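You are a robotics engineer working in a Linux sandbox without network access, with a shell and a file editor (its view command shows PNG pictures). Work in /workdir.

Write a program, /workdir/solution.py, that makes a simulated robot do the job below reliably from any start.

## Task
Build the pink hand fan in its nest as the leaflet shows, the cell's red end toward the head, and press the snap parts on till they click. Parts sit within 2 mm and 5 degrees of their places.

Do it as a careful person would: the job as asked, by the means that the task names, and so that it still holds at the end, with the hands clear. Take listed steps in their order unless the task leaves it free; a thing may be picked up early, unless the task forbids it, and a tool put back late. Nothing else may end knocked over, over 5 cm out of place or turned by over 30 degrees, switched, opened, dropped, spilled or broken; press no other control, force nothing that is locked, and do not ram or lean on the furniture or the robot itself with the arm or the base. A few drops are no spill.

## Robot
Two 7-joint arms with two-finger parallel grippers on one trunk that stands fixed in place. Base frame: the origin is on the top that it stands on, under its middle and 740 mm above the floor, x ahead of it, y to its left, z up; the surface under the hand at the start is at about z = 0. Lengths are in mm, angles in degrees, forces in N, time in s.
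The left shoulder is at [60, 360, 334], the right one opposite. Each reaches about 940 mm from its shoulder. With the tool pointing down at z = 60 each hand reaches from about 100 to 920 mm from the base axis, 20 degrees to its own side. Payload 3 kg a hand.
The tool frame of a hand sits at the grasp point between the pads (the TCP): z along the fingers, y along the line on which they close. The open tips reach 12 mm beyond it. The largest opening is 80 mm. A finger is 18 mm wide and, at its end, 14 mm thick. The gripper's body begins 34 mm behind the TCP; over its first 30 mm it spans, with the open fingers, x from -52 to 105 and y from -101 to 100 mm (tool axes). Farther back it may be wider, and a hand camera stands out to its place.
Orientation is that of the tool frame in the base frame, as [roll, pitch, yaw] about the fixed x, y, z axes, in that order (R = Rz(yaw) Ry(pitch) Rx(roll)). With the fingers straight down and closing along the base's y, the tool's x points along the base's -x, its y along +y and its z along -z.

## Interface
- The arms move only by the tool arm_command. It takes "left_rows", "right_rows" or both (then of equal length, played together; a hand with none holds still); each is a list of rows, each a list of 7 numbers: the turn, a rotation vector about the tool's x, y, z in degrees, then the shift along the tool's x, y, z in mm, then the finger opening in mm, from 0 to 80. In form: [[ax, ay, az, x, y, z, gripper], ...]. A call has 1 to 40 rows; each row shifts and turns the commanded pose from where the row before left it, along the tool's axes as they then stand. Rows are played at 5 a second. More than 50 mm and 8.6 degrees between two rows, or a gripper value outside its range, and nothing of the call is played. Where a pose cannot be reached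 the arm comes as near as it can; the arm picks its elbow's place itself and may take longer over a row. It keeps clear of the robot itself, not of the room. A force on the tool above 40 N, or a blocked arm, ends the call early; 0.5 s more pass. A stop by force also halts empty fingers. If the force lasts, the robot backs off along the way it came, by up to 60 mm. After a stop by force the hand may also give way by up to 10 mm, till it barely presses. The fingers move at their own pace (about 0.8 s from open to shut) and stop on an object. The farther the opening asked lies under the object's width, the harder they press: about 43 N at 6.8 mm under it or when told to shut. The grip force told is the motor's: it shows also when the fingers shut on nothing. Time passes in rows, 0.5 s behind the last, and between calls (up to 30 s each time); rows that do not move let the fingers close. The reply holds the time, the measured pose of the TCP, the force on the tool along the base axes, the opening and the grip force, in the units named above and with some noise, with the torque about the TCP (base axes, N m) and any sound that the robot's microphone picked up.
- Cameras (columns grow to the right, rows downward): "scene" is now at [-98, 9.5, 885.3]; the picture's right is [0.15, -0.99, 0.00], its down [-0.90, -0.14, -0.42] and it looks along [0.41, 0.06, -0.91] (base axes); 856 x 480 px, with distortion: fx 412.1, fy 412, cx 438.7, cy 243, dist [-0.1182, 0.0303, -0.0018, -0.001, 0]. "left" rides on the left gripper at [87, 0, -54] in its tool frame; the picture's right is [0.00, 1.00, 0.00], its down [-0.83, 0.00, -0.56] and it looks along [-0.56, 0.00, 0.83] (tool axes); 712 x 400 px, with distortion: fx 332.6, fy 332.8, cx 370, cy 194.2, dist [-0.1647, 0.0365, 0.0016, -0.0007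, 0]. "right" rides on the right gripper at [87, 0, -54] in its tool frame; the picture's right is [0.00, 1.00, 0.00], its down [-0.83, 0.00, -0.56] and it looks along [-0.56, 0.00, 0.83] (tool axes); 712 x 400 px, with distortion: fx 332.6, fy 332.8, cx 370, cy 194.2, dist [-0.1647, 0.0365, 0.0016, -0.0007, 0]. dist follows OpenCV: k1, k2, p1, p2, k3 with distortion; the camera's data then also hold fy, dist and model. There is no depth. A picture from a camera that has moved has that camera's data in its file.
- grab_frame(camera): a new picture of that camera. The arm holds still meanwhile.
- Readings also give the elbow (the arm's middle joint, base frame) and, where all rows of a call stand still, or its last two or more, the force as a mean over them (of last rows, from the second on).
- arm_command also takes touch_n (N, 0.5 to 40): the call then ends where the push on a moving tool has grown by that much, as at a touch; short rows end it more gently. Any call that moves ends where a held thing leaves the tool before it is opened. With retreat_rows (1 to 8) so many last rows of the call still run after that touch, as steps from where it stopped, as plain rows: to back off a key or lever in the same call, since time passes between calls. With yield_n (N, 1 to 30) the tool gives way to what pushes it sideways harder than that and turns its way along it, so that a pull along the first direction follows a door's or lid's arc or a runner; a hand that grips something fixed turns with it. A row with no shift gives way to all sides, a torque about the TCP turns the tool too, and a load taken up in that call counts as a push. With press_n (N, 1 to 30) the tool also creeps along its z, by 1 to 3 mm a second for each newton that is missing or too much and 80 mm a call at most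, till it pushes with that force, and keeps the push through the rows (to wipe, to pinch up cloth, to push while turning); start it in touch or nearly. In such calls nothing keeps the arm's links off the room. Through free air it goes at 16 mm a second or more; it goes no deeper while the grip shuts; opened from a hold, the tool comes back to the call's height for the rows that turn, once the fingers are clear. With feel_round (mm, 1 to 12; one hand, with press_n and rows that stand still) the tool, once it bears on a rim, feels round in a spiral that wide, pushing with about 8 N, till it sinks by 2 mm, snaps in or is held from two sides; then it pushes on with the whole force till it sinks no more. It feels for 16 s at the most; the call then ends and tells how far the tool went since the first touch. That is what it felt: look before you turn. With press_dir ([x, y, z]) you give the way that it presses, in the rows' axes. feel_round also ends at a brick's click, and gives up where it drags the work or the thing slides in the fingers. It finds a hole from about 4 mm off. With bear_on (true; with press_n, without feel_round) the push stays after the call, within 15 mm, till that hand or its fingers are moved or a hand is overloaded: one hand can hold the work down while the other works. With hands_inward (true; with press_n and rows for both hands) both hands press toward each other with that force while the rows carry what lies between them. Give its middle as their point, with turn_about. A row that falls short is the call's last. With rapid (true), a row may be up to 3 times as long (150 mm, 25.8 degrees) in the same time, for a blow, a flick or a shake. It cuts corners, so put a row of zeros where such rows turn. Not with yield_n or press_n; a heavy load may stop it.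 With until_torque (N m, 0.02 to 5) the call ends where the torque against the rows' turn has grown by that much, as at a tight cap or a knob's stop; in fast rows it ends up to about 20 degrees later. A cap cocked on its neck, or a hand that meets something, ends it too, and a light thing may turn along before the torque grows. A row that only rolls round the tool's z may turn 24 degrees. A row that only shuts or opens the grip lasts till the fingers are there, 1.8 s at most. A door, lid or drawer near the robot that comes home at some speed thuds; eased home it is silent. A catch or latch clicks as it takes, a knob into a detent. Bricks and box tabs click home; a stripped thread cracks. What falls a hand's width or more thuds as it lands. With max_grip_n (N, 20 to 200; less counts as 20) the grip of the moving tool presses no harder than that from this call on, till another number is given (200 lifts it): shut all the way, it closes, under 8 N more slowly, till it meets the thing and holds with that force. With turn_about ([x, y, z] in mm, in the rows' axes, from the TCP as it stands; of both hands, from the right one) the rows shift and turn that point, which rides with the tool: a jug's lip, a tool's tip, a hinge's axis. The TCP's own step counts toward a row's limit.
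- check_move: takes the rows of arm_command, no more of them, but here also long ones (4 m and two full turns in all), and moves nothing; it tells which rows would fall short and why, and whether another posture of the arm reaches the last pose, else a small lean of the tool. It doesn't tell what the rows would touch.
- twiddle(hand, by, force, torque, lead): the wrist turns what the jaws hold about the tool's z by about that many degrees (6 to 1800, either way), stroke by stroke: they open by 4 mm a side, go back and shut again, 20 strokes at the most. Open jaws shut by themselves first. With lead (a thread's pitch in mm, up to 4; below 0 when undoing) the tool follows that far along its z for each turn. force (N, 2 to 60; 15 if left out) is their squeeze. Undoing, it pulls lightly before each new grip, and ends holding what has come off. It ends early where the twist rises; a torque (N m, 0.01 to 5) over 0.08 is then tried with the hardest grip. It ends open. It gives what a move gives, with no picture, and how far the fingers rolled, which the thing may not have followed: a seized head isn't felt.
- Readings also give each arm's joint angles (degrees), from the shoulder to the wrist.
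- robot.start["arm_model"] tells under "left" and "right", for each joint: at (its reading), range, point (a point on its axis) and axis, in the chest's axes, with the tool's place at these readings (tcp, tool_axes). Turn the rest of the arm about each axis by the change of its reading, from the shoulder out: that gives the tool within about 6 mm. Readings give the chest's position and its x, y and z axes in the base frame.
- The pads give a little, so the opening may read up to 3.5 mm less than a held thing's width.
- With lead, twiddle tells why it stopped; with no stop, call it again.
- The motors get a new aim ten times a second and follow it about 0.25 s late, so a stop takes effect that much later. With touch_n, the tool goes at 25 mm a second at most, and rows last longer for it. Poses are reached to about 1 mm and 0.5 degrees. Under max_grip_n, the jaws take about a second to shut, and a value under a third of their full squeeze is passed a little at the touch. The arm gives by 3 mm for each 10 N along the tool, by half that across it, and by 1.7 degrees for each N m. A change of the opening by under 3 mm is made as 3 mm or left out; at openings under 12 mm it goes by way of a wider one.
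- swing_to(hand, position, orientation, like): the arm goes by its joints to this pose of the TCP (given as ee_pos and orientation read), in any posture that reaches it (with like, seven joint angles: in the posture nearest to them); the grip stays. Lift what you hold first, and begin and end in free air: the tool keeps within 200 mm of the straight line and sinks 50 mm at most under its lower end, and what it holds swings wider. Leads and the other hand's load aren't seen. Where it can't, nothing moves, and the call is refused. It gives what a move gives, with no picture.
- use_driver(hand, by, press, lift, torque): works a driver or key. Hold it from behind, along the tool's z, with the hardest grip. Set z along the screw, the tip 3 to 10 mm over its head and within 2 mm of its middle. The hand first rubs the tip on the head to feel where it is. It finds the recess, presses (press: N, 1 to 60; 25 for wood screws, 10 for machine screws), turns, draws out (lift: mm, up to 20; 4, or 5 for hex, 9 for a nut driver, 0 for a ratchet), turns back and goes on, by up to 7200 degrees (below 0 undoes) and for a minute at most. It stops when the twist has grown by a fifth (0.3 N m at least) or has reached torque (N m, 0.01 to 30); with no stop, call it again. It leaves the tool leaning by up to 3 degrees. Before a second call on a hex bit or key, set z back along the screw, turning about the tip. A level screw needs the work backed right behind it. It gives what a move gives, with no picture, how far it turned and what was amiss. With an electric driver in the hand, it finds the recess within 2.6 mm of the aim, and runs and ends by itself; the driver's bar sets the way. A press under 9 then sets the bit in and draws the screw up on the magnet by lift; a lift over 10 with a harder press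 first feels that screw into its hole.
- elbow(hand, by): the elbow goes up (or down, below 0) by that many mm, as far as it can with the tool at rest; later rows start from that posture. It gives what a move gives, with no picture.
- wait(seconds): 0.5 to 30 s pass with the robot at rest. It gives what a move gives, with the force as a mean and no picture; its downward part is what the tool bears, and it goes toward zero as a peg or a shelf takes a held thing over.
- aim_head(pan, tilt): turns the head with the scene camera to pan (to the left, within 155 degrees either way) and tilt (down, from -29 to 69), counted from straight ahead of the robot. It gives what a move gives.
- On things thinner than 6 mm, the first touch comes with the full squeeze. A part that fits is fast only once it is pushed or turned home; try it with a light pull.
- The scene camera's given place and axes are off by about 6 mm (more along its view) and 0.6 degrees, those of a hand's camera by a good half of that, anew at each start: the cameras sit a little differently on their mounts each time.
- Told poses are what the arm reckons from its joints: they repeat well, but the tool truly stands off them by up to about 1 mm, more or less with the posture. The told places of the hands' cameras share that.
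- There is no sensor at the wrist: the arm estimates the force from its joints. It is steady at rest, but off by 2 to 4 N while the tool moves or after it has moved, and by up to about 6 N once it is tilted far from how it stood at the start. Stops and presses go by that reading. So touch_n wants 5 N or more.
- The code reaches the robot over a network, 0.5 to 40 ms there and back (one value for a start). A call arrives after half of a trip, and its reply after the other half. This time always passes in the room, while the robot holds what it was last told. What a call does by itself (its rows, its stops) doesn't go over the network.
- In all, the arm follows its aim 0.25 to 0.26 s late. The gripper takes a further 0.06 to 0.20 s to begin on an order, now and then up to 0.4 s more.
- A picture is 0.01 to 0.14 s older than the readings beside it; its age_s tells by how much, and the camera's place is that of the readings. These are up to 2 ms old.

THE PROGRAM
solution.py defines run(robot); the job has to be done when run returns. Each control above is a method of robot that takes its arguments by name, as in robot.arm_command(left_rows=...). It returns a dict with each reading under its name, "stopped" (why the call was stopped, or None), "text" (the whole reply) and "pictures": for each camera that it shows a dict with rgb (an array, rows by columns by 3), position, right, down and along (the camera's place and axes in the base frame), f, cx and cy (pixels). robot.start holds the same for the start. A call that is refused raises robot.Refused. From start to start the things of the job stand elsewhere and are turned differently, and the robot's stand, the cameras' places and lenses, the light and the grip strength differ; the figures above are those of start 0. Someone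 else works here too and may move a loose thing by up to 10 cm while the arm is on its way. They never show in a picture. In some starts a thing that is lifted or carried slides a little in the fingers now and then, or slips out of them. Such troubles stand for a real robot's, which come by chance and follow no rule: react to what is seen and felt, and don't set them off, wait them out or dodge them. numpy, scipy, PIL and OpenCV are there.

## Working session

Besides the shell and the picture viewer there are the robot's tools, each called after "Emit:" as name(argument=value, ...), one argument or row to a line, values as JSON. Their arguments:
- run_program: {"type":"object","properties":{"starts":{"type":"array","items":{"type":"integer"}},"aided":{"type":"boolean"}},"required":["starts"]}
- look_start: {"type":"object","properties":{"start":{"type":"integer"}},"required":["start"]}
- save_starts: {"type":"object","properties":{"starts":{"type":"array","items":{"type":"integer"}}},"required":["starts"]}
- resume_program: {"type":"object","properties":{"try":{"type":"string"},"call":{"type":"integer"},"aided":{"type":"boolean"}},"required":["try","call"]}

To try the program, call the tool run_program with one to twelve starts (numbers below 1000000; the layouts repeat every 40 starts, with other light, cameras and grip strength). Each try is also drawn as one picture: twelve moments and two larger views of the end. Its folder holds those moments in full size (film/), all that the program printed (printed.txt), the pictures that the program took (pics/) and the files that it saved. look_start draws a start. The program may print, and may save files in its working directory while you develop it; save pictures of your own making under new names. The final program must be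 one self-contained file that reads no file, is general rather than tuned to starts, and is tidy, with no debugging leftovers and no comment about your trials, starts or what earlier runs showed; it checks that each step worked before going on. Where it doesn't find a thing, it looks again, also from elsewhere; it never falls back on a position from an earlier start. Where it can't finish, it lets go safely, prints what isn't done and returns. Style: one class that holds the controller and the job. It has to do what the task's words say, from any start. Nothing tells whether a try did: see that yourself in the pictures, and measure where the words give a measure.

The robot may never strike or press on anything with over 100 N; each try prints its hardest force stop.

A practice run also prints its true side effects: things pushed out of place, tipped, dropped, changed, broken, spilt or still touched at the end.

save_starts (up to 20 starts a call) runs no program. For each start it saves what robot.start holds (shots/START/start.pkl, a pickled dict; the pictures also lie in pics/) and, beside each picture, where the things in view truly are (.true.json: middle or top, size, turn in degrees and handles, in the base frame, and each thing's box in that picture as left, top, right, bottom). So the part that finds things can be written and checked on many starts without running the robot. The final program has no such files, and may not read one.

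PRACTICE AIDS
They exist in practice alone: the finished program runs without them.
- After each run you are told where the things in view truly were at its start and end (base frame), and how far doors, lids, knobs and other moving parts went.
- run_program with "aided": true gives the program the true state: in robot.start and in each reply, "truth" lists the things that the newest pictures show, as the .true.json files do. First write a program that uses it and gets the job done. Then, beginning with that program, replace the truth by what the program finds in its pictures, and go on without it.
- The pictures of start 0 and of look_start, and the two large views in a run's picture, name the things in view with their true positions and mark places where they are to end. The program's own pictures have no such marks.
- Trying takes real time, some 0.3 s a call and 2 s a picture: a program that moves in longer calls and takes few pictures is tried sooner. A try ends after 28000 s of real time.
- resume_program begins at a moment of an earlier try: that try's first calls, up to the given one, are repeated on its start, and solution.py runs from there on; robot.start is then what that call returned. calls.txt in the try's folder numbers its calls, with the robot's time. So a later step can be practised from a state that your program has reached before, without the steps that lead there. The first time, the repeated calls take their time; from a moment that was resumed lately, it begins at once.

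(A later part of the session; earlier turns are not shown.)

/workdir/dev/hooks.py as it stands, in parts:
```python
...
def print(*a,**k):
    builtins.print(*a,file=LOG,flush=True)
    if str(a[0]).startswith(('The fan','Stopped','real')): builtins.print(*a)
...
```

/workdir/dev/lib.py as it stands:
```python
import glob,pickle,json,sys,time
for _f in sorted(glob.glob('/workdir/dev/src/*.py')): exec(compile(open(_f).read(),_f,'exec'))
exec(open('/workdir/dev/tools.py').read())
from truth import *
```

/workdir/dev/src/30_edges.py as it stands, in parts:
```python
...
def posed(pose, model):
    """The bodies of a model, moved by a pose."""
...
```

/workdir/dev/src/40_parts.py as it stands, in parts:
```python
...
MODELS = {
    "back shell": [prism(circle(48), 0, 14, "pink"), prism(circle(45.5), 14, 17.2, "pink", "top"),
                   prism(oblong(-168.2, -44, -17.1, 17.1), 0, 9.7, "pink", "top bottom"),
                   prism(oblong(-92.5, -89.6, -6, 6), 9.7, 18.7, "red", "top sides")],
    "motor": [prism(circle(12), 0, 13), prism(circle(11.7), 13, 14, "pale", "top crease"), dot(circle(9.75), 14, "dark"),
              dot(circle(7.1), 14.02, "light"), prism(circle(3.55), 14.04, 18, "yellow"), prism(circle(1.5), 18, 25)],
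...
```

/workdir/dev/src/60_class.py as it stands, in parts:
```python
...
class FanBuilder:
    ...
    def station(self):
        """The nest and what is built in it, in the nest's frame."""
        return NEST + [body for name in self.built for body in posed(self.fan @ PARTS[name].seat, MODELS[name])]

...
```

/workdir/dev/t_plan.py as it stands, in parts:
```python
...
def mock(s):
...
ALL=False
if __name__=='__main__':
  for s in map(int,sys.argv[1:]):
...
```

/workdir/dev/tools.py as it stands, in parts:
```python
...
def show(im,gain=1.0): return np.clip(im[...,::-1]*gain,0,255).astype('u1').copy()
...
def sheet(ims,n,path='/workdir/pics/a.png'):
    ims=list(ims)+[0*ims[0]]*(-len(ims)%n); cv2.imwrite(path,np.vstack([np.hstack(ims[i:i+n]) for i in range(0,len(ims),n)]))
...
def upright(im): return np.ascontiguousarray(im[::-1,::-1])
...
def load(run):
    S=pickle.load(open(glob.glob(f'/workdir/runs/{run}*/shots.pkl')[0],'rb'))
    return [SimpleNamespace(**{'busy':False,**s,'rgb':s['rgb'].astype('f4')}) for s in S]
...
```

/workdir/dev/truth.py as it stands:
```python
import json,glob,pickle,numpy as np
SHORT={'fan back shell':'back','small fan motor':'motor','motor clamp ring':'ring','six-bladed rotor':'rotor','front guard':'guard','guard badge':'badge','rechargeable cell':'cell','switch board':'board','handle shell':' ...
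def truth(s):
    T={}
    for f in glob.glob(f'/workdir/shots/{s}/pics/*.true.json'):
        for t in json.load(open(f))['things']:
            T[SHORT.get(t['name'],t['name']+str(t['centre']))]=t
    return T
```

```bash
cd /workdir/runs; for s in 21 7; do echo "######## $s"; cut -c1-230 015_start$s/log.txt; done
```

```text
######## 21
  route left [334. 333. 105.] 3 0 0.4
calib left [ 82.24   0.99 -49.28 -26.75 -26.48  87.2 ] [411.67 329.65   0.09] [0.99 1.   1.06] 40.0
calib right [ 86.57   0.01 -56.45 -26.59 -27.16  87.03] [412.86 329.97  -0.  ] [1.01 1.   1.1 ] 77.0
survey 43 shell(379,530) guard(449,704) rotor(565,44) badge(123,170) rest(289,164) ring(63,82) motor(339,48) button(135,68) board(283,412)
 grip switch board ('left', 359, 'aside', 21, -7, 24, 'off', 0, [-4, -2, -10, 169, 2, 37, -21]) 2.0
--- move aside switch board {}
 grip switch board ('left', 359, 'aside', 21, -7, 24, 'off', 0, [-4, -2, -10, 169, 2, 37, -21]) 1.8
  swing left [288. 414.  73.] [ -4.  -2. -10. 169.   2.  37. -21.] [-9.  0.  9.  0.  0. -0. -0.] None
 fit switch board [277.01 400.87   7.93] -136 tilt 23 0.85 61
 grip switch board ('left', 230, 'aside', 27, -136, 23, 'off', 0, [-42, 20, 0, 153, -141, -27, -33]) 0.1
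 fit switch board [276.72 399.84   9.48] -137 tilt 22 0.82 56
 grip switch board ('left', 177, 'aside', 27, -137, 22, 'off', 0, [-35, 20, -4, 153, -142, -28, -31]) 0.1
 take True 59 11.2 27.9
  REFUSED swing_to left [438. 455.  65.] [-13.  11.  -1. 157.   1.  12. -15.] it found no way there; nothing moved
 lower 0.5 [[0.1, 0.3, 0.3], [0.3, 0.2, 0.2], [0.3, 0.0, 8.5]] [ 0.4 -1.1  1.3] 66
 aside switch board True [438.17 455.02  -0.06]
===== back shell 68 137.6
 grip back shell ('left', 420, 'direct', 49.3, 180, 0, 'off', 0, [-12, 21, -29, 142, -151, -21, -67]) 0.0
 fit back shell [371.7  526.57   0.02] -2 tilt 0 0.63 99
 grip back shell ('left', 347, 'direct', 49.3, 178, 0, 'off', 0, [-11, 21, -31, 144, -149, -21, -71]) 0.1
 gripped [ 0.62  0.46 -0.67  0.23] ('TRUE', [7.8, -0.9, 3.4], 0, 0)
 take True 82 33.4 28.3
 slide True [ 0.  0. -0.] [0.66 0.66 0.66 0.66] ('TRUE', [9.2, -0.5, 2.9], 0, 0)
 fan [-0. -0.  0.  0.] [0. 0. 0.]
 lower 0.5 [[0.3, 0.0, -0.0], [0.4, -0.2, -0.4], [0.4, -0.2, 3.5]] [ 0.3 -1.1  0.8] 90
 press False 0.5/5 0.4/3 0.4/12 0.3/15 1.3/0 [ 0.26 -0.19]
 insert True ([354.0, 331.0, 20.0], [10.0, 30.0], -90.0, 0)
===== motor 97 174.2
 grip motor ('right', 87, 'direct', 39, 60, 0, 'off', 0, [57, 20, -1, 138, 1, 22, -5]) 1.2
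 fit motor [340.08  49.46  -0.  ] 0 tilt 0 0.98 155
 grip motor ('right', 37, 'direct', 39, 60, 0, 'off', 0, [57, 20, -1, 138, 1, 22, -5]) 0.7
 gripped [ 0.46 -0.01 -0.59  0.  ] ('TRUE', [0.4, 0.3, 5.6], 1, 42)
 take True 113 22.7 28.4
 slide True [ 0. -0.  0.] [0.75 0.75 0.75 0.75] ('TRUE', [0.2, -0.1, 5.9], 1, 43)
 fan [-0.06 -0.06  0.23  0.  ] [0.35 0.95 0.22]
 lower 0.1 [[0.2, -0.1, 0.2], [0.4, 0.2, -0.1], [0.5, 0.3, 3.1]] [-3.1 -1.   5.9] 121
 press False -0.0/8 -0.0/10 -0.0/12 -0.0/15 -0.0/6 [0.54 0.29]
 insert True ([414.0, 331.0, 25.0], [13.0, 38.0], -47.0, 0)
===== clamp ring 128 217.2
 grip clamp ring ('right', 561, 'aside', 49, -120, 12, 'off', 0, [42, 25, 42, 139, -21, 35, -139]) 3.4
 fit clamp ring [62.71 83.09 -0.  ] 0 tilt 0 0.75 90
 grip clamp ring ('right', 529, 'aside', 49, -100, 12, 'off', 0, [35, 30, 50, 137, -34, 41, -147]) 3.4
 take True 140 32.5 27.6
 lower 0.0 [[-0.2, -0.3, 0.2], [-0.8, 0.2, 0.0], [-0.2, 1.0, 8.0]] [-0.6  0.7 -0.1] 146
 aside clamp ring True [ 237.67   55.99 -135.2 ]
 grip clamp ring ('right', 72, 'direct', 49, -135, 0, 'off', 0, [65, 17, 1, 146, -1, 17, -157]) 1.2
 fit clamp ring [238.26  56.25  -0.  ] 0 tilt 0 0.93 112
 grip clamp ring ('right', 63, 'direct', 49, -140, 0, 'off', 0, [67, 17, 0, 146, 0, 17, -153]) 1.2
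 gripped [-0.03  0.02 -0.01  0.  ] ('TRUE', [-0.3, 0.6, 9.1], 0, 80)
 take True 161 32.7 28.0
 slide True [ 0.  0. -0.] [0.65 0.65 0.65 0.65] ('TRUE', [-0.4, -0.1, 9.3], 0, 80)
 fan [ 0.41  0.08  0.24 -0.06] [0.38 1.05 0.28]
 lower 1.1 [[-0.4, -0.5, -0.2], [0.6, 0.1, -0.2], [-0.3, 0.4, 4.1]] [-1.6  0.6  2. ] 169
 press True 1.1/4 1.1/5 1.0/7 1.0/11 1.0/13 0.9/15 0.9/17 0.9/19 0.8/20 -0.0/23 -0.0/8 [-0.21 -0.14]
 insert True ([413.0, 329.0, 24.0], [19.0, 29.0], 169.0, 0)
===== rotor 182 300.2
 grip rotor ('right', 55, 'direct', 40, 50, 0, 'off', 0, [38, 38, 0, 104, 0, 38, -11]) 0.3
 fit rotor [565.77  45.28   0.  ] 10 tilt 0 0.77 153
 grip rotor ('right', 51, 'direct', 40, 50, 0, 'off', 0, [39, 38, 0, 104, 0, 38, -11]) 0.3
 gripped [ 0.11  0.01 -0.15  0.03] ('TRUE', [0.2, -0.4, 13.4], 0, 20)
 take True 196 24.6 28.4
 slide True [-0.  0.  0.] [0.73 0.73 0.73 0.73] ('TRUE', [-0.1, -0.0, 13.5], 0, 21)
 fan [-0.13 -0.2   0.3  -0.04] [ 0.28 -0.52 -0.27]
 lower 0.7 [[0.4, 0.2, 0.1], [0.4, -0.1, -0.2], [0.2, 0.6, 3.7]] [-1.7  0.2  5.9] 205
 press True 0.6/8 0.4/8 0.4/10 0.4/12 0.4/13 0.4/17 0.4/19 0.3/21 0.1/22 -0.8/24 -0.8/11 [0.6 1.6]
 insert True ([414.0, 331.0, 37.0], [30.0, 44.0], 150.0, 0)
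===== front guard 218 340.7
 grip front guard ('left', 80, 'direct', 43, 40, 0, 'off', 0, [-42, 20, 1, 133, -1, 26, -1]) 0.6
 fit front guard [448.89 701.4    0.06] 0 tilt 0 0.84 248
 grip front guard ('left', 34, 'direct', 43, 40, 0, 'off', 0, [-42, 20, 1, 134, 0, 26, -1]) 0.4
 gripped [-0.01  0.53 -0.41 -0.  ] ('TRUE', [-1.3, 0.7, 21.3], 0, -42)
 take True 234 28.4 27.9
 slide True [-0.  3. -0.] [0.33 0.43 0.43 0.43] ('TRUE', [-0.9, 0.2, 23.1], 1, -35)
 fan [ 0.3   0.37  0.43 -0.06] [0.4  0.66 0.13]
 lower 0.5 [[-0.0, -0.3, 0.0], [0.1, -0.1, -0.6], [0.4, -0.6, 3.5]] [-1.6 -0.2  1.7] 243
 press True 0.4/1 0.2/10 0.1/3 0.0/5 -0.2/18 -0.3/20 -1.8/25 0.7/0 [-0.12  0.07]
 insert True ([413.0, 330.0, 40.0], [24.0, 56.0], -124.0, 0)
===== badge 253 382.2
 grip badge ('right', 93, 'direct', 51, 80, 0, 'off', 0, [84, 25, 0, 130, 0, 25, 3]) 0.7
 fit badge [122.39 169.71   0.  ] 0 tilt 0 1.0 74
 grip badge ('right', 63, 'direct', 51, 80, 0, 'off', 0, [84, 25, 0, 130, 0, 25, 3]) 0.5
 gripped [ 0.35  0.01 -0.49  0.  ] ('TRUE', [-0.1, -0.4, 9.7], 0, -20)
 take True 268 34.2 27.6
 slide True [ 0. -0. -0.] [0.63 0.63 0.65 0.65] ('TRUE', [-0.4, 0.4, 9.2], 0, -10)
 fan [ 0.08 -0.21  0.19  0.04] [-0.35  0.33  0.01]
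 lower 1.6 [[0.6, 0.1, 0.1], [-0.3, 0.6, 0.7], [-0.1, 0.8, 4.6]] [-1.3  0.4  0.2] 277
 press True 1.5/2 1.5/4 1.5/6 1.4/10 1.4/11 1.3/13 1.3/14 1.3/16 1.3/20 1.2/22 0.4/23 0.4/9 [0.58 0.78]
 insert True ([413.0, 329.0, 53.0], [48.0, 58.0], -100.0, 0)
===== cell 291 429.1
 search cell
survey 294 rest(289,166) button(135,70) board(439,456)
 search -> True
 grip cell None 1.0
Stopped: the cell was not found or can't be reached. Not fitted: cell, switch board, handle shell, push button.
real 416 cpu 67
######## 7
calib left [ 84.35  -1.32 -47.14 -26.69 -26.84  86.94] [412.91 -70.05  -0.  ] [0.98 1.   1.05] 27.8
calib right [ 87.93   1.04 -53.99 -26.8  -26.72  87.48] [413.69 -71.37  -0.29] [0.98 1.   1.07] 54.4
survey 41 shell(428,71) guard(424,215) rotor(364,-361) badge(310,-459) shell(142,211) rest(290,-237) ring(406,-171) motor(442,-239) button(480,-179) cell(430,-73) board(268,-381)
 grip clamp ring ('right', 43, 'aside', 49, 80, 0, 'off', 0, [28, 11, 0, 156, 0, 12, -51]) 0.5
 grip cell None 0.8
--- move aside cell {}
 grip cell ('right', 234, 'aside', 74, 25, 0, 'off', 0, [38, 17, 0, 143, 0, 20, 13]) 0.8
 fit cell [423.4  -71.96   9.7 ] 112 tilt 1 0.86 95
 grip cell ('right', 42, 'aside', 33, 112, 1, 'off', 0, [39, 16, -1, 144, -2, 20, -71]) 0.1
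 fit cell [422.63 -71.39   9.53] 112 tilt 1 0.93 102
 grip cell ('right', 25, 'aside', 33, 112, 1, 'off', 0, [37, 16, 1, 144, 1, 20, -75]) 0.1
 take True 56 16.7 39.1
  swing right [ 434. -240.   71.] [ 16.  10.   2. 157.   1.  13. -45.] [ 11.   3.  -0.  -6.   1.   3. -16.] stopped (right hand): the held thing left the tool; the commanded pose is now the measured one
  STOP 57 swing_to stopped (right hand): the held thing left the tool; the commanded pose is now the measured one
 aside cell False [ 437.32 -158.96   85.89]
 grip cell ('right', 202, 'aside', 80, -4, 0, 'off', 0, [26, 13, 2, 151, -1, 17, 33]) 0.8
 fit cell [ 426.21 -114.73    9.63] 94 tilt 1 0.91 100
 grip cell ('right', 128, 'aside', 80, 4, 0, 'off', 0, [31, 12, 2, 148, -2, 19, 31]) 0.8
 fit cell [ 426.21 -114.82    9.54] 92 tilt 1 0.87 96
 grip cell ('right', 126, 'aside', 80, 2, 0, 'off', 0, [35, 12, -1, 148, 1, 19, 31]) 0.7
 take True 72 64.3 38.8
 lower -0.2 [[-0.0, 0.3, -0.5], [-0.2, 0.4, 0.1], [-0.0, 0.4, 7.8]] [ 1.1 -0.5  0.4] 78
 aside cell True [ 437.46 -296.1    44.59]
--- move aside switch board {'only_if_askew': True}
 grip switch board ('left', 208, 'aside', 27, -140, 12, 'off', 0, [72, 58, 0, 70, 14, 49, -77]) 2.4
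 fit switch board [ 265.89 -377.96    0.  ] -137 tilt 0 0.88 60
 grip switch board ('left', 191, 'aside', 27, -137, 0, 'off', 0, [55, 65, 33, 63, -34, 60, -49]) 0.1
  route left [ 266. -378.   65.] None 0 0.8
 grip switch board ('left', 123, 'aside', 27, -137, 12, 'off', 0, [73, 57, -1, 72, 16, 47, -75]) 2.4
 grip push button ('right', 136, 'aside', 30, 0, 16, 'off', 0, [4, 19, 17, 153, 0, -6, 19]) 2.8
===== back shell 89 145.2
 grip back shell ('right', 92, 'direct', 49.3, -9, 0, 'off', 0, [56, 25, -1, 130, 1, 25, 63]) 0.2
 fit back shell [431.79  69.08   0.02] -8 tilt 0 0.63 93
 grip back shell ('right', 14, 'direct', 49.3, -8, 0, 'off', 0, [56, 25, -1, 130, 1, 25, 63]) 0.1
 gripped [ 0.7  -0.08 -0.98  0.3 ] ('TRUE', [-4.7, 1.0, 3.1], 0, 0)
 take True 105 33.3 38.6
 slide True [ 0. -0. -0.] [0.8 0.8 0.8 0.8] ('TRUE', [-4.6, 1.2, 3.0], 0, 1)
 fan [ 0.18 -0.12  0.07  0.02] [0. 0. 0.]
 lower 0.9 [[-0.5, 0.3, -0.0], [-0.1, 0.3, -0.0], [0.4, 0.5, 3.9]] [ 1.2 -1.7 -0.2] 113
 press False 0.8/2 0.8/4 0.8/5 0.8/11 0.8/17 0.8/0 [0.44 0.58]
 insert True ([353.0, -69.0, 20.0], [10.0, 30.0], -90.0, 0)
===== motor 121 186.9
 grip motor ('right', 13, 'direct', 39, -20, 0, 'off', 0, [19, 11, -1, 155, 1, 14, 37]) 0.3
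 fit motor [ 364.73 -231.65   -0.  ] 0 tilt 0 0.64 96
 grip motor ('right', 42, 'direct', 39, 0, 0, 'off', 0, [22, 4, 0, 168, 0, 9, 23]) 0.7
 fit motor [ 364.38 -232.03   -0.  ] 0 tilt 0 0.99 155
 grip motor ('right', 43, 'direct', 39, 0, 0, 'off', 0, [22, 4, 1, 168, 0, 8, 23]) 0.7
 gripped [ 0.36 -0.07 -0.43 -0.  ] ('TRUE', [0.6, 1.6, 6.3], 0, -17)
 take True 138 22.4 38.6
 slide True [ 0.  0. -0.] [0.72 0.72 0.72 0.72] ('TRUE', [0.7, 1.2, 6.7], 0, -17)
 fan [0.14 0.14 0.25 0.03] [0.04 0.92 0.18]
 lower -0.1 [[-0.2, -0.2, -0.0], [-0.0, -0.2, -0.0], [0.4, -0.0, 2.9]] [ 0.7  1.5 -1.9] 146
 press False -0.2/0 -0.2/3 -0.2/6 -0.3/12 -0.3/13 -0.2/0 [-0.25  0.19]
 insert True ([413.0, -70.0, 25.0], [13.0, 38.0], 73.0, 0)
===== clamp ring 154 222.8
 grip clamp ring ('right', 21, 'direct', 49, 80, 0, 'off', 0, [29, 11, 0, 157, 0, 12, -51]) 0.5
 fit clamp ring [ 403.92 -170.77    0.  ] 0 tilt 0 0.68 82
 grip clamp ring ('right', 21, 'direct', 49, 80, 0, 'off', 0, [28, 11, 0, 157, 0, 12, -51]) 0.4
 gripped [ 0.38  0.1  -0.26  0.  ] ('TRUE', [-1.7, 0.4, 8.8], 0, 37)
 take True 167 33.0 39.4
 slide True [0. 0. 0.] [0.73 0.73 0.73 0.73] ('TRUE', [0.6, 1.3, 8.7], 0, 37)
 fan [-0.06  0.15  0.4  -0.04] [ 0.3  -0.43 -0.09]
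 lower 1.4 [[0.7, 0.0, -0.1], [0.5, 0.0, -0.0], [0.7, 0.1, 4.4]] [0.4 1.1 0.8] 175
 press True 1.3/3 1.2/5 1.1/8 1.0/15 1.0/15 0.3/17 -0.0/-1 [-0.1  -0.19]
 insert True ([413.0, -71.0, 24.0], [19.0, 29.0], 126.0, 0)
===== rotor 184 257.2
 grip rotor ('left', 168, 'direct', 40, -65, 0, 'off', 0, [66, 64, 2, 57, -2, 60, 3]) 0.8
 fit rotor [ 363.01 -358.79   -0.  ] -5 tilt 0 0.76 153
 grip rotor ('left', 117, 'direct', 40, -65, 0, 'off', 0, [67, 63, 1, 57, -1, 59, 3]) 0.9
 gripped [ 0.1   0.14 -0.25 -0.02] ('TRUE', [-0.2, 0.0, 13.8], 0, 60)
 take True 199 24.1 39.0
 slide True [ 0. -0.  0.] [0.68 0.68 0.68 0.68] ('TRUE', [0.1, 0.1, 13.8], 0, 60)
 fan [-0.01  0.02  0.15 -0.04] [ 0.53 -0.48 -0.02]
 lower 1.1 [[-0.1, 0.3, 0.3], [0.1, -0.1, 0.4], [0.0, -0.3, 4.1]] [1.7 1.4 0.1] 207
 press True 1.0/2 1.0/5 0.9/6 0.5/8 0.5/10 0.4/15 0.4/17 0.4/20 0.3/22 -0.4/25 -0.3/7 [ 0.51 -0.46]
 insert True ([414.0, -71.0, 37.0], [30.0, 44.0], 150.0, 0)
===== front guard 220 301.4
 grip front guard ('left', 20, 'direct', 43, 20, 0, 'off', 0, [23, 6, -2, 157, 1, 16, 41]) 1.0
 fit front guard [421.95 218.7    0.02] 0 tilt 0 0.93 275
 grip front guard ('left', 20, 'direct', 43, 20, 0, 'off', 0, [23, 6, -1, 158, 0, 16, 41]) 0.6
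 gripped [-0.05  0.24 -0.04  0.  ] ('TRUE', [0.3, 0.9, 20.9], 0, 65)
 take True 233 28.2 38.5
 slide True [ 0. -0.  0.] [0.75 0.75 0.75 0.75] ('TRUE', [-0.1, 0.4, 20.5], 0, 65)
 fan [ 0.05 -0.07  0.18 -0.02] [ 0.61 -0.77 -0.1 ]
 lower 1.4 [[0.2, -0.0, 0.3], [-0.3, 0.1, 0.3], [-0.0, -0.5, 4.4]] [-0.1  0.  -0.2] 241
 press True 1.3/2 1.2/4 1.2/6 1.1/11 1.1/14 1.0/16 0.9/17 0.1/20 0.1/5 [-0.11 -0.3 ]
 insert True ([414.0, -71.0, 40.0], [24.0, 56.0], 155.0, 0)
===== badge 252 337.1
 grip badge ('right', 247, 'direct', 51, 60, 0, 'off', 0, [2, 17, -31, 150, -150, -18, 63]) 0.5
 fit badge [ 308.75 -456.41    0.  ] 0 tilt 0 0.82 61
 grip badge ('right', 180, 'direct', 51, 60, 0, 'off', 0, [6, 18, -36, 151, -145, -18, 57]) 0.5
 gripped [ 0.07  0.06 -0.    0.  ] ('TRUE', [0.1, 0.2, 8.4], 0, 47)
 take True 267 34.3 39.3
  REFUSED swing_to right [ 388. -168.  100.] [ 25.   3.   0. 160. -54.  13.  65.] it found no way there; nothing moved
  REFUSED swing_to right [ 388. -168.  140.] [ 39.  -6. -11. 162. -40.  19.  53.] it found no way there; nothing moved
  REFUSED swing_to right [415. -72. 151.] [ 45.   3.  -6. 146.   1.  31.  39.] it found no way there; nothing moved
 slide True [0. 0. 0.] [0.67 0.67 0.67 0.67] ('TRUE', [2.3, 1.4, 7.6], 0, 47)
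 fan [0.12 0.11 0.17 0.02] [ 0.58 -0.87 -0.19]
 lower 1.1 [[0.2, 0.6, -0.1], [0.2, 0.4, 0.4], [0.5, 0.3, 4.1]] [ 1.3 -0.7  0.8] 276
 press True 1.0/4 1.0/5 0.9/8 0.9/13 0.8/16 0.8/18 -0.3/19 -0.3/4 [0.57 0.32]
 insert True ([414.0, -71.0, 53.0], [48.0, 58.0], 137.0, 0)
===== cell 286 381.9
 grip cell ('right', 50, 'direct', 33, 45, 0, 'off', 0, [8, 9, 1, 158, -1, 12, -35]) 0.1
 fit cell [ 436.92 -295.96    0.  ] 45 tilt 0 0.97 105
 grip cell ('right', 41, 'direct', 33, 45, 0, 'off', 0, [8, 9, 1, 159, -1, 12, -35]) 0.1
 gripped [ 0.05  0.04 -0.01 -0.  ] ('TRUE', [-2.1, 1.2, 10.0], 58, 0)
 take True 299 16.3 38.7
 slide True [0. 0. 0.] [0.83 0.83 0.83 0.83] ('TRUE', [0.4, 0.4, 9.5], 57, 0)
 fan [ 0.06 -0.14  0.08  0.07] [ 0.52 -0.08  0.05]
 lower 7.2 [[0.1, -0.2, 0.0], [0.2, 0.2, 0.3], [-0.4, 0.4, 10.2]] [-0.6 -1.5 -0.4] 308
 slide True [0. 0. 0.] [0.83 0.83 0.83 0.83] ('TRUE', [-0.0, 0.6, 9.3], 57, 0)
 fan [ 0.01 -0.33 -0.18  0.06] [ 0.46  0.1  -0.09]
 lower 5.9 [[-0.5, 0.0, 0.3], [0.3, 0.0, 0.7], [-0.3, 0.3, 8.9]] [-0.6 -1.9 -0.7] 317
 press True 5.3/2 5.2/6 5.1/7 2.5/3 1.2/3 1.3/-1 [-0.07  0.12]
 insert True ([288.0, -70.0, 24.0], [12.0, 37.0], -90.0, 57)
===== switch board 325 424.8
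 grip switch board ('right', 244, 'direct', 27, -137, 0, 'off', 0, [-21, 10, 24, 160, 160, -12, -21]) 0.1
  swing right [ 266. -378.   65.] [-21.  10.  24. 160. 160. -12. -21.] [-7.  0. 10.  1. -8. -0. 11.] None
 fit switch board [ 265.42 -378.88   -0.  ] -138 tilt 0 0.93 62
 grip switch board ('right', 244, 'direct', 27, -138, 0, 'off', 0, [-22, 10, 24, 160, 160, -12, -21]) 0.1
 gripped [ 0.35  0.18 -0.51  0.49] ('TRUE', [4.7, -0.9, 5.5], 0, 0)
 take True 338 11.2 38.8
 slide True [-0.   2.4  0. ] [0.36 0.69 0.69 0.7 ] ('TRUE', [4.0, 1.4, 7.7], 0, 0)
 fan [ 0.14 -0.08  0.18 -0.04] [ 0.7  -0.3  -0.26]
 lower 0.2 [[0.1, 0.5, 0.5], [0.3, -0.1, -0.1], [0.0, -0.4, 3.2]] [ 1.5 -0.2  0.8] 347
 press False 0.2/3 0.2/6 0.2/8 0.2/14 0.2/17 0.2/3 [ 0.1  -0.09]
 insert True ([342.0, -70.0, 34.0], [24.0, 44.0], -90.0, 0)
===== handle shell 355 462.4
 grip handle shell ('right', 574, 'aside', 49, 10, 16, 'off', 4, [76, 30, 2, 121, 31, 27, 41]) 1.8
 fit handle shell [141.53 210.2    0.01] -170 tilt 0 0.91 73
 grip handle shell ('right', 550, 'aside', 49, 10, 16, 'off', 3, [76, 30, 2, 122, 31, 27, 41]) 1.4
 take False 366 48.6 0.0
 grip handle shell ('right', 561, 'aside', 49, 10, 12, 'off', 17, [74, 31, 2, 118, 16, 38, 53]) 1.3
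 fit handle shell [141.45 209.99   0.01] -170 tilt 0 0.88 69
 grip handle shell ('right', 554, 'aside', 49, 10, 12, 'off', 17, [74, 31, 2, 118, 16, 38, 53]) 1.4
 grip handle shell ('right', 559, 'aside', 49, 10, 22, 'off', 6, [61, 35, 14, 112, 16, 45, 51]) 1.4
 take True 378 33.7 38.9
 lower 0.4 [[-0.1, -0.4, -0.4], [0.3, 0.4, 0.0], [-0.4, -0.1, 8.4]] [ 0.1 -2.2 -0.8] 384
 aside handle shell True [ 189.47  154.64 -135.22]
 grip handle shell ('right', 70, 'direct', 49, -135, 0, 'off', 0, [76, 25, 0, 131, 0, 25, -149]) 0.2
 fit handle shell [189.95 154.83   0.01] -135 tilt 0 0.89 80
 grip handle shell ('right', 49, 'direct', 49, -135, 0, 'off', 0, [76, 25, 0, 131, 0, 25, -149]) 0.1
 gripped [ 0.19  0.23 -0.21  0.33] ('TRUE', [-1.2, -2.3, 7.0], 0, 0)
 take True 399 33.3 38.8
 slide True [0. 0. 0.] [0.64 0.64 0.67 0.71] ('TRUE', [0.9, 0.9, 7.0], 0, 0)
 fan [-0.02 -0.14  0.3  -0.01] [ 0.67 -0.03 -0.12]
 lower 1.0 [[-0.0, 0.4, 0.1], [-0.0, 0.0, -0.4], [0.5, 0.6, 4.0]] [ 1.  -0.7  0.2] 408
 press True 1.1/2 1.0/5 1.0/8 1.0/10 0.8/16 -0.3/17 -0.2/-1 [0.36 0.13]
 insert True ([305.0, -70.0, 29.0], [20.0, 38.0], -90.0, 0)
===== push button 417 548.6
 grip push button ('right', 516, 'aside', 30, 0, 16, 'off', 0, [4, 19, 17, 153, -1, -6, 19]) 2.6
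  swing right [348. -98. 120.] [ 30.  -1.  13. 160.   4.  17.  39.] [ 12.   0. -12.  -0.  -0.   0.   0.] None
 fit push button [ 477.92 -176.82    0.  ] 0 tilt 0 1.0 47
 grip push button ('right', 496, 'aside', 30, 0, 16, 'off', 0, [4, 19, 17, 153, -1, -6, 19]) 2.7
 take False 429 30.3 0.1
 grip push button ('right', 530, 'aside', 30, -20, 16, 'off', 0, [28, 18, -4, 154, 1, -7, 43]) 2.5
  swing right [ 475. -178.   65.] [ 28.  18.  -4. 154.   1.  -7.  43.] [ -1.  -0.   3.  -0.  13.   0. -10.] None
 fit push button [ 478.59 -176.84    0.  ] 0 tilt 0 0.98 47
 grip push button ('right', 526, 'aside', 30, -20, 16, 'off', 0, [28, 18, -3, 154, 1, -7, 43]) 2.7
 take False 440 30.3 0.1
 grip push button ('left', 574, 'aside', 30, 0, 16, 'off', 0, [56, 45, -2, 93, -20, 46, 71]) 2.6
 fit push button [ 477.54 -175.02   -0.  ] 0 tilt 0 1.0 46
 grip push button ('left', 528, 'aside', 30, 0, 16, 'off', 0, [57, 44, -2, 94, -20, 45, 71]) 2.6
 take False 454 30.3 0.1
 grip push button ('left', 585, 'aside', 30, -20, 16, 'off', 0, [55, 42, 0, 99, -25, 37, 55]) 2.9
 fit push button [ 477.68 -174.98   -0.  ] 0 tilt 0 0.96 47
 grip push button ('left', 581, 'aside', 30, -20, 16, 'off', 0, [55, 42, 0, 99, -25, 37, 55]) 2.6
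 take False 465 30.3 0.0
 grip push button ('left', 614, 'aside', 30, 20, 24, 'off', 0, [57, 47, 0, 89, -30, 54, 99]) 2.7
 fit push button [ 477.84 -175.27    0.  ] 0 tilt 0 1.0 47
 grip push button ('left', 602, 'aside', 30, 20, 24, 'off', 0, [57, 47, 0, 89, -30, 54, 99]) 2.8
 take False 476 30.3 0.0
 grip push button ('right', 614, 'aside', 30, 0, 24, 'off', 0, [23, 21, 1, 157, -2, -22, 23]) 3.0
 fit push button [ 478.29 -176.77    0.  ] 0 tilt 0 1.0 47
 grip push button ('right', 571, 'aside', 30, 0, 24, 'off', 0, [21, 21, 3, 157, 0, -22, 21]) 2.8
 take False 490 30.3 0.1
 grip push button ('right', 599, 'aside', 30, 20, 24, 'off', 0, [2, 22, 9, 154, -32, -19, 21]) 2.8
 fit push button [ 477.8 -177.1    0. ] 0 tilt 0 1.0 47
 grip push button ('right', 589, 'aside', 30, 20, 24, 'off', 0, [2, 22, 9, 154, -32, -19, 21]) 2.8
 take False 501 30.3 0.0
 grip push button ('left', 659, 'aside', 30, 0, 24, 'off', 0, [58, 43, -2, 97, -34, 42, 85]) 2.5
 fit push button [ 477.73 -175.33    0.  ] 0 tilt 0 1.0 47
 grip push button ('left', 609, 'aside', 30, 0, 24, 'off', 0, [59, 43, -3, 97, -34, 42, 85]) 2.7
 take False 515 30.3 0.1
 grip push button None 2.7
 fit push button [ 478.43 -176.75    0.  ] 0 tilt 0 1.0 48
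 grip push button None 2.6
 fit push button [ 478.05 -176.68    0.  ] 0 tilt 0 1.0 48
 grip push button None 2.7
 fit push button [ 477.99 -176.41    0.  ] 0 tilt 0 1.0 48
 grip push button None 2.8
Stopped: the push button was not found or can't be reached. Not fitted: push button.
real 647 cpu 135
```

```bash
cd /workdir/runs; ls 015_start7 015_start7/film; sed -n 418,445p 015_start7/calls.txt | cut -c1-330
```

```text
015_start7:
calls.txt
film
film.png
log.txt
pics
printed.txt
shots.pkl
solution.py

015_start7/film:
00_0s.png
01_38s.png
02_59s.png
03_100s.png
04_140s.png
05_176s.png
06_243s.png
07_301s.png
08_415s.png
09_571s.png
10_635s.png
11_734s.png
418 518.0 s arm_command
419 519.7 s arm_command
420 521.0 s arm_command
421 522.6 s arm_command
422 523.6 s wait
423 523.6 s grab_frame
424 525.0 s arm_command
425 525.9 s arm_command
426 527.3 s swing_to
427 532.6 s swing_to
428 533.6 s wait
429 533.6 s grab_frame
430 534.5 s check_move
431 535.2 s arm_command
432 536.5 s arm_command
433 537.6 s arm_command
434 538.7 s arm_command
435 541.1 s arm_command
436 541.8 s arm_command
437 542.6 s arm_command
438 543.3 s arm_command
439 544.0 s arm_command
440 544.8 s arm_command
441 545.5 s arm_command
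442 546.2 s arm_command
443 547.1 s arm_command
444 548.6 s arm_command
445 552.1 s arm_command
```

```bash
cd /workdir/dev; cat > t.py <<'E'
from lib import *
S=load('015_start7')
V=[v for v in S if v.tag=='hover push button']
print(len(V))
ims=[cv2.resize(upright(show(v.rgb)),(712,400)) for v in V[:3]]
S=load('015_start21')
ims.append(cv2.resize(show(S[-1].rgb),(712,400)))
print(S[-1].places.keys(), S[-1].tag)
sheet(ims,2)
E
python t.py
```

```text
11
dict_keys(['cell rest', 'push button', 'switch board']) scene
```

View /workdir/pics/a.png

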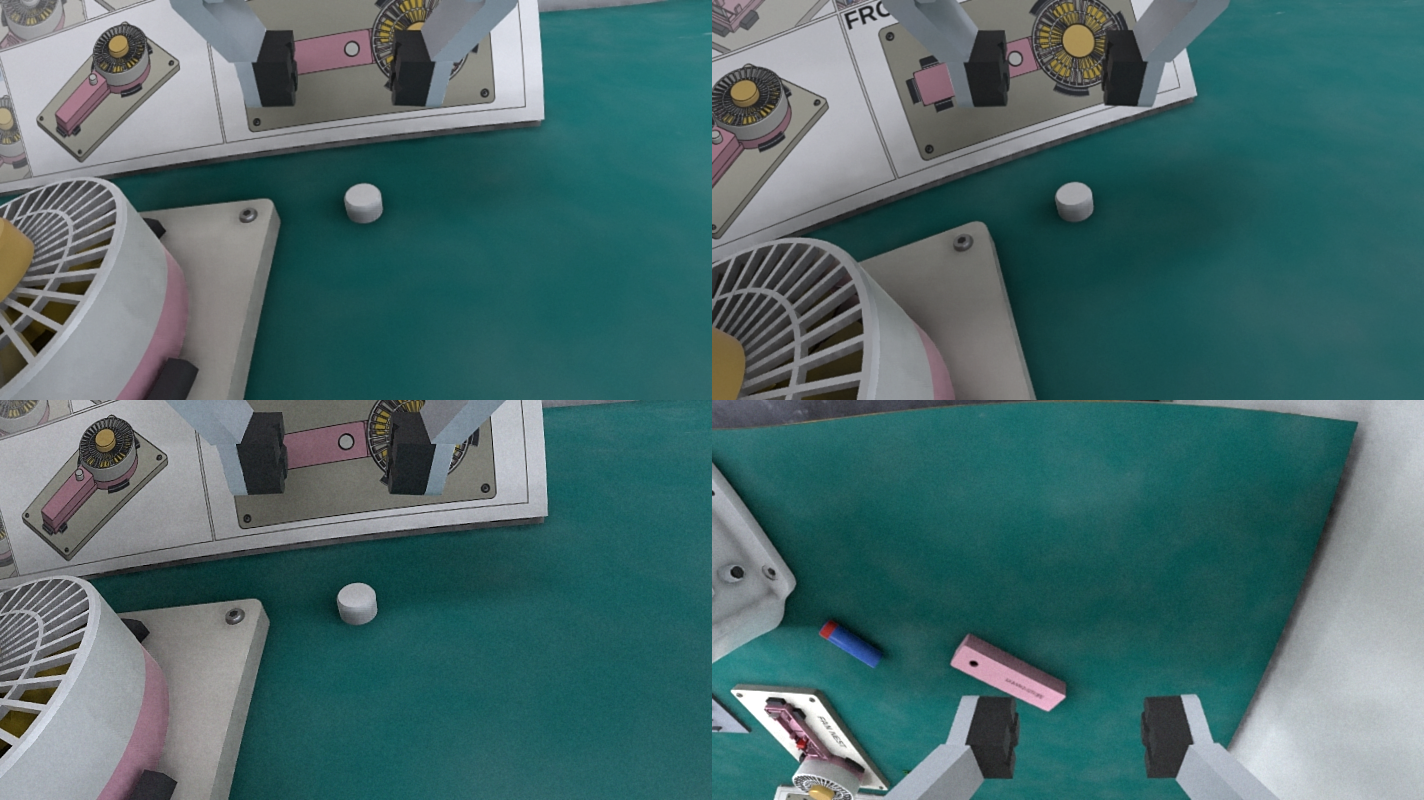

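```bash
cd /workdir; cat dev/x4.py; cut -c1-250 runs/016_start25/printed.txt | head -60; ls runs/016_start25; cut -c1-250 runs/016_start25/log.txt | head -70
```

```text
class X(Dev):
    def pose(s,phi,r,z,lean,cam,side_lean=0):
        return shift(60,-360,0,phi)@shift(r,0,z)@turn(1,lean)@turn(0,side_lean)@shift(yaw=cam+180)@DOWN@shift(z=-TIP)
    def ask(s,side,poses,w):
        rows=[]; at=s.tool(side)
        for p in poses:
            d=inv(at)@p; rows.append([*turn_vector(d).tolist(),*d[:3,3].tolist(),w]); at=p
        return s.robot.check_move(**{side+'_rows':rows})['text']
    def limit(s,side,phi,lean,cam,w=39,z=6,sl=0,say=False):
        out=s.pose(phi,230,z+20,lean,cam,sl); pre=[shift(60,60,20)@s.tool(side),out]
        t=s.ask(side,pre,w)
        if 'fall short' in t: return 'x'
        lo,hi=70.,230.
        for _ in range(7):
            r=(lo+hi)/2; t=s.ask(side,pre+[s.pose(phi,r,z,lean,cam,sl)],w)
            if say: print(round(r),t)
            if 'fall short' in t: lo=r
            else: hi=r
        return round(hi)
    def build(s):
        s.limit('left',55,22,0,say=True)
        for cam in (0,20,-20,45,-45,90,135,160,180):
            print('cam',cam,[(lean,s.limit('left',55,lean,cam)) for lean in (0,12,22,30,40,50,60)])
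        print('w',[(w,s.limit('left',55,22,0,w),s.limit('left',55,50,0,w)) for w in (0,20,80)])
        print('phi',[(phi,s.limit('left',phi,22,0)) for phi in (15,35,75,90,110)])
        print('z',[(z,s.limit('left',55,22,0,z=z)) for z in (0,20,50,100,150)])
        for r in (200,160,140,120): print('own',r,s.ask('right',[s.pose(40,r,6,22,0)],39))
def run(robot):
    X(robot).build()
calls.txt
film
film.png
log.txt
printed.txt
solution.py
150 every row is in reach
110 left hand would fall short: row 3 (row 3: the arm would meet the robot's body; short by 23.0 mm and 0.0 degrees; no clear posture reaches the last pose from here; it does with the tool turned by [-29.0, -4.0, 8.0] degrees about the base axes)
130 every row is in reach
120 left hand would fall short: row 3 (row 3: the arm would meet the robot's body; short by 12.0 mm and 0.0 degrees; no clear posture reaches the last pose from here; it does with the tool turned by [-14.0, -2.0, 4.0] degrees about the base axes)
125 left hand would fall short: row 3 (row 3: the arm would meet the robot's body; short by 7.0 mm and 0.0 degrees; no clear posture reaches the last pose from here; it does with the tool turned by [-14.0, -2.0, 4.0] degrees about the base axes)
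128 left hand would fall short: row 3 (row 3: the arm would meet the robot's body; short by 4.0 mm and 0.0 degrees; no clear posture reaches the last pose from here; it does with the tool turned by [-14.0, -2.0, 4.0] degrees about the base axes)
129 every row is in reach
cam 0 [(0, 155), (12, 141), (22, 129), (30, 120), (40, 106), (50, 92), (60, 79)]
cam 20 [(0, 158), (12, 144), (22, 131), (30, 122), (40, 108), (50, 96), (60, 91)]
cam -20 [(0, 158), (12, 144), (22, 131), (30, 122), (40, 108), (50, 98), (60, 92)]
cam 45 [(0, 165), (12, 151), (22, 139), (30, 128), (40, 118), (50, 116), (60, 115)]
cam -45 [(0, 176), (12, 154), (22, 140), (30, 129), (40, 118), (50, 116), (60, 115)]
cam 90 [(0, 208), (12, 189), (22, 175), (30, 162), (40, 144), (50, 126), (60, 121)]
cam 135 [(0, 166), (12, 151), (22, 139), (30, 129), (40, 118), (50, 116), (60, 115)]
cam 160 [(0, 206), (12, 188), (22, 168), (30, 151), (40, 134), (50, 114), (60, 94)]
cam 180 [(0, 212), (12, 192), (22, 174), (30, 156), (40, 136), (50, 118), (60, 98)]
w [(0, 129, 92), (20, 129, 92), (80, 129, 92)]
phi [(15, 128), (35, 129), (75, 129), (90, 'x'), (110, 'x')]
z [(0, 129), (20, 129), (50, 129), (100, 109), (150, 102)]
own 200 right hand would fall short: row 1 (row 1: the arm would meet the other arm; short by 188.0 mm and 39.0 degrees; no clear posture reaches the last pose from here; it does with the tool turned by [-10.0, 12.0, 0.0] degrees about the base axes)
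own 160 right hand would fall short: row 1 (row 1: the arm would meet the other arm; short by 213.0 mm and 44.0 degrees; no clear posture reaches the last pose from here; it does with the tool turned by [29.0, -4.0, -8.0] degrees about the base axes)
own 140 right hand would fall short: row 1 (row 1: the arm would meet the robot's body; short by 238.0 mm and 49.0 degrees; no clear posture reaches the last pose from here)
own 120 right hand would fall short: row 1 (row 1: the arm would meet the robot's body; short by 270.0 mm and 56.0 degrees; no clear posture reaches the last pose from here)
```

```bash
cd /workdir/runs; for s in 20 25 28; do echo "######## $s"; cut -c1-200 015_start$s/log.txt | tail -22; done
```

```text
######## 20
 grip push button ('left', 789, 'aside', 30, -180, 24, 'off', 38, [66, 47, 10, 88, 12, 62, -115]) 3.0
 fit push button [ 152.95 -296.09   -0.  ] 0 tilt 0 0.85 41
 grip push button ('left', 734, 'aside', 30, 180, 24, 'off', 37, [66, 47, 10, 87, 12, 62, -115]) 2.8
 grip push button ('left', 769, 'aside', 30, -140, 12, 'off', 42, [59, 39, 18, 110, 0, 28, -67]) 3.0
  route left [ 193. -268.   65.] None 0 0.3
 grip push button ('left', 782, 'aside', 30, -160, 12, 'off', 41, [53, 41, 24, 106, -6, 35, -83]) 3.0
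  route left [ 193. -271.   65.] None 0 0.3
 grip push button ('left', 799, 'aside', 30, -140, 16, 'off', 45, [53, 43, 25, 101, -3, 43, -67]) 2.8
 fit push button [ 152.53 -295.84    0.  ] 0 tilt 0 0.9 45
 grip push button ('left', 783, 'aside', 30, -140, 16, 'off', 45, [53, 43, 25, 101, -3, 43, -67]) 2.7
 grip push button ('left', 832, 'aside', 30, 180, 12, 'off', 45, [48, 45, 31, 102, -15, 42, -97]) 2.8
 fit push button [ 152.96 -295.71   -0.  ] 0 tilt 0 0.89 42
 grip push button ('left', 821, 'aside', 30, -180, 12, 'off', 45, [48, 45, 31, 102, -15, 42, -97]) 2.9
 grip push button ('left', 946, 'aside', 30, -20, 36, 'off', 55, [68, 52, 2, 80, 26, 75, 37]) 3.0
 fit push button [ 152.35 -295.88    0.  ] 0 tilt 0 1.0 44
 grip push button ('left', 912, 'aside', 30, -20, 36, 'off', 56, [68, 52, 2, 80, 26, 75, 37]) 2.8
 grip push button None 2.7
 fit push button [ 147.96 -300.57   -0.  ] 0 tilt 0 0.52 25
 grip push button ('left', 724, 'aside', 30, 180, 22, 'off', 37, [58, 44, 19, 98, 11, 47, -115]) 3.0
  route left [ 183. -280.   66.] None 0 0.9
Stopped: the push button was not found or can't be reached. Not fitted: push button.
real 682 cpu 161
######## 25
 lower 0.0 [[-0.6, 0.0, 0.4], [0.2, -0.2, 0.6], [-0.1, 0.2, 3.0]] [ 1.3 -1.1  0.9] 75
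 press False 0.0/7 0.0/10 -0.1/12 -0.1/16 0.4/0 [ 0.12 -0.58]
 insert True ([353.0, 30.0, 20.0], [10.0, 30.0], -90.0, 0)
===== motor 82 135.2
 grip motor ('left', 626, 'aside', 39, -100, 22, 'off', 20, [65, 33, 16, 127, 0, 0, -23]) 2.5
 fit motor [ 129.83 -263.14   -0.  ] 0 tilt 0 0.98 147
 grip motor ('left', 583, 'aside', 39, -100, 22, 'off', 21, [65, 33, 16, 127, 0, 0, -23]) 2.2
 grip motor ('left', 612, 'aside', 39, -100, 24, 'off', 14, [47, 38, 32, 124, 0, 8, -31]) 2.4
 grip motor ('left', 617, 'aside', 39, -120, 22, 'off', 22, [52, 36, 28, 125, 2, 7, -49]) 2.4
 grip motor ('left', 622, 'aside', 39, -120, 24, 'off', 23, [68, 33, 13, 129, -2, -4, -39]) 2.5
 grip motor ('left', 627, 'aside', 39, -140, 24, 'off', 17, [52, 36, 28, 126, -1, 3, -65]) 2.5
 fit motor [ 130.07 -262.95    0.  ] 0 tilt 0 0.89 134
 grip motor ('left', 614, 'aside', 39, -140, 24, 'off', 17, [52, 36, 28, 126, -1, 3, -65]) 2.1
 grip motor ('left', 621, 'aside', 39, -160, 22, 'off', 20, [51, 38, 29, 115, 10, 30, -95]) 2.4
 fit motor [ 129.7  -263.39    0.  ] 0 tilt 0 0.93 140
 grip motor ('left', 612, 'aside', 39, -160, 22, 'off', 21, [51, 38, 29, 115, 10, 30, -95]) 2.4
 grip motor ('left', 636, 'aside', 39, -160, 12, 'off', 29, [67, 33, 13, 116, 10, 30, -91]) 1.9
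 grip motor ('left', 642, 'aside', 39, -140, 22, 'off', 22, [52, 36, 28, 121, 14, 18, -79]) 2.5
 fit motor [ 129.86 -263.14    0.  ] 0 tilt 0 0.91 135
 grip motor ('left', 634, 'aside', 39, -140, 22, 'off', 22, [54, 35, 26, 120, 17, 18, -81]) 2.2
Stopped: the motor was not found or can't be reached. Not fitted: motor, clamp ring, rotor, front guard, badge, cell, switch board, handle shell, push button.
real 215 cpu 54
######## 28
 press True 1.2/2 1.2/5 1.1/8 1.0/13 1.0/15 1.0/18 0.9/20 -0.2/20 -0.2/5 [-0.25 -0.19]
 insert True ([414.0, 30.0, 40.0], [24.0, 56.0], 54.0, 0)
===== badge 241 344.1
 grip badge ('left', 38, 'direct', 51, 60, 0, 'off', 0, [62, 28, -8, 126, 9, 27, 107]) 0.5
 fit badge [393.85 -82.28   0.01] 0 tilt 0 0.88 65
 grip badge ('left', 37, 'direct', 51, 60, 0, 'off', 0, [62, 28, -8, 126, 9, 27, 107]) 0.4
 gripped [ 0.35 -0.07 -0.43 -0.  ] ('TRUE', [-0.9, -0.2, 8.6], 0, 30)
 take True 255 34.6 30.3
 slide True [0. 0. 0.] [0.71 0.71 0.71 0.71] ('TRUE', [-0.7, -0.3, 8.5], 0, 30)
 fan [0.23 0.03 0.24 0.06] [ 0.4  -0.26  0.  ]
 lower 1.5 [[0.3, -0.3, 0.3], [0.3, -0.5, 0.0], [0.1, -0.3, 4.5]] [1.  0.6 1.2] 264
 press True 1.4/3 1.3/6 1.2/11 1.2/13 1.2/16 1.1/18 1.0/21 0.0/21 0.1/6 [-0.17 -0.26]
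 insert True ([414.0, 29.0, 53.0], [48.0, 58.0], 120.0, 0)
===== cell 275 380.5
 grip cell ('left', 718, 'aside', 80, -99, 22, 'off', 28, [69, 31, 14, 131, -1, -2, -19]) 0.8
 fit cell [ 108.12 -257.96   -0.  ] -1 tilt 0 0.89 101
 grip cell ('left', 860, 'aside', 33, -1, 36, 'off', 45, [74, 37, -1, 108, 43, 57, 41]) 0.9
 fit cell [ 108.23 -257.62    0.01] 0 tilt 0 0.98 110
 grip cell ('left', 807, 'aside', 33, 0, 36, 'off', 45, [74, 37, -2, 108, 44, 57, 41]) 0.8
 grip cell None 0.9
Stopped: the cell was not found or can't be reached. Not fitted: cell, switch board, handle shell, push button.
real 377 cpu 57
```

```bash
cd /workdir/dev; cat > t_map.py <<'E'
from t_plan import *
def draw(b,x0=-60,x1=560,y0=-620,y1=120,sc=0.75,extra=()):
    im=np.full((int((x1-x0)*sc),int((y1-y0)*sc),3),255,'u1')
    px=lambda p:np.c_[(y1-p[:,1])*sc,(x1-p[:,0])*sc]
    def poly(c,col,fillit=False):
        h=cv2.convexHull((px(c)*16).astype(np.int32)); cv2.polylines(im,[h],True,col,1,cv2.LINE_AA,4)
    for body in b.room: poly(body.corners,(150,150,150))
    for body in posed(b.nest,b.station()): poly(body.corners,(0,120,0))
    for k,p in b.places.items():
        for body in posed(p,MODELS[k]): poly(body.corners,(200,0,0))
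        q=px(p[None,:2,3])[0]; cv2.putText(im,NM[k],(int(q[0])+8,int(q[1])),0,.4,(0,0,200),1)
    for c,col in extra: poly(c,col)
    return im
if __name__=='__main__':
    ims=[]
    for s in map(int,sys.argv[1:]):
        b=mock(s); im=draw(b); cv2.putText(im,str(s),(5,20),0,.7,(0,0,0),2); ims.append(im)
    sheet(ims,3)
E
python t_map.py 20 28 37 25 17 6
```

```text
(no output)
```

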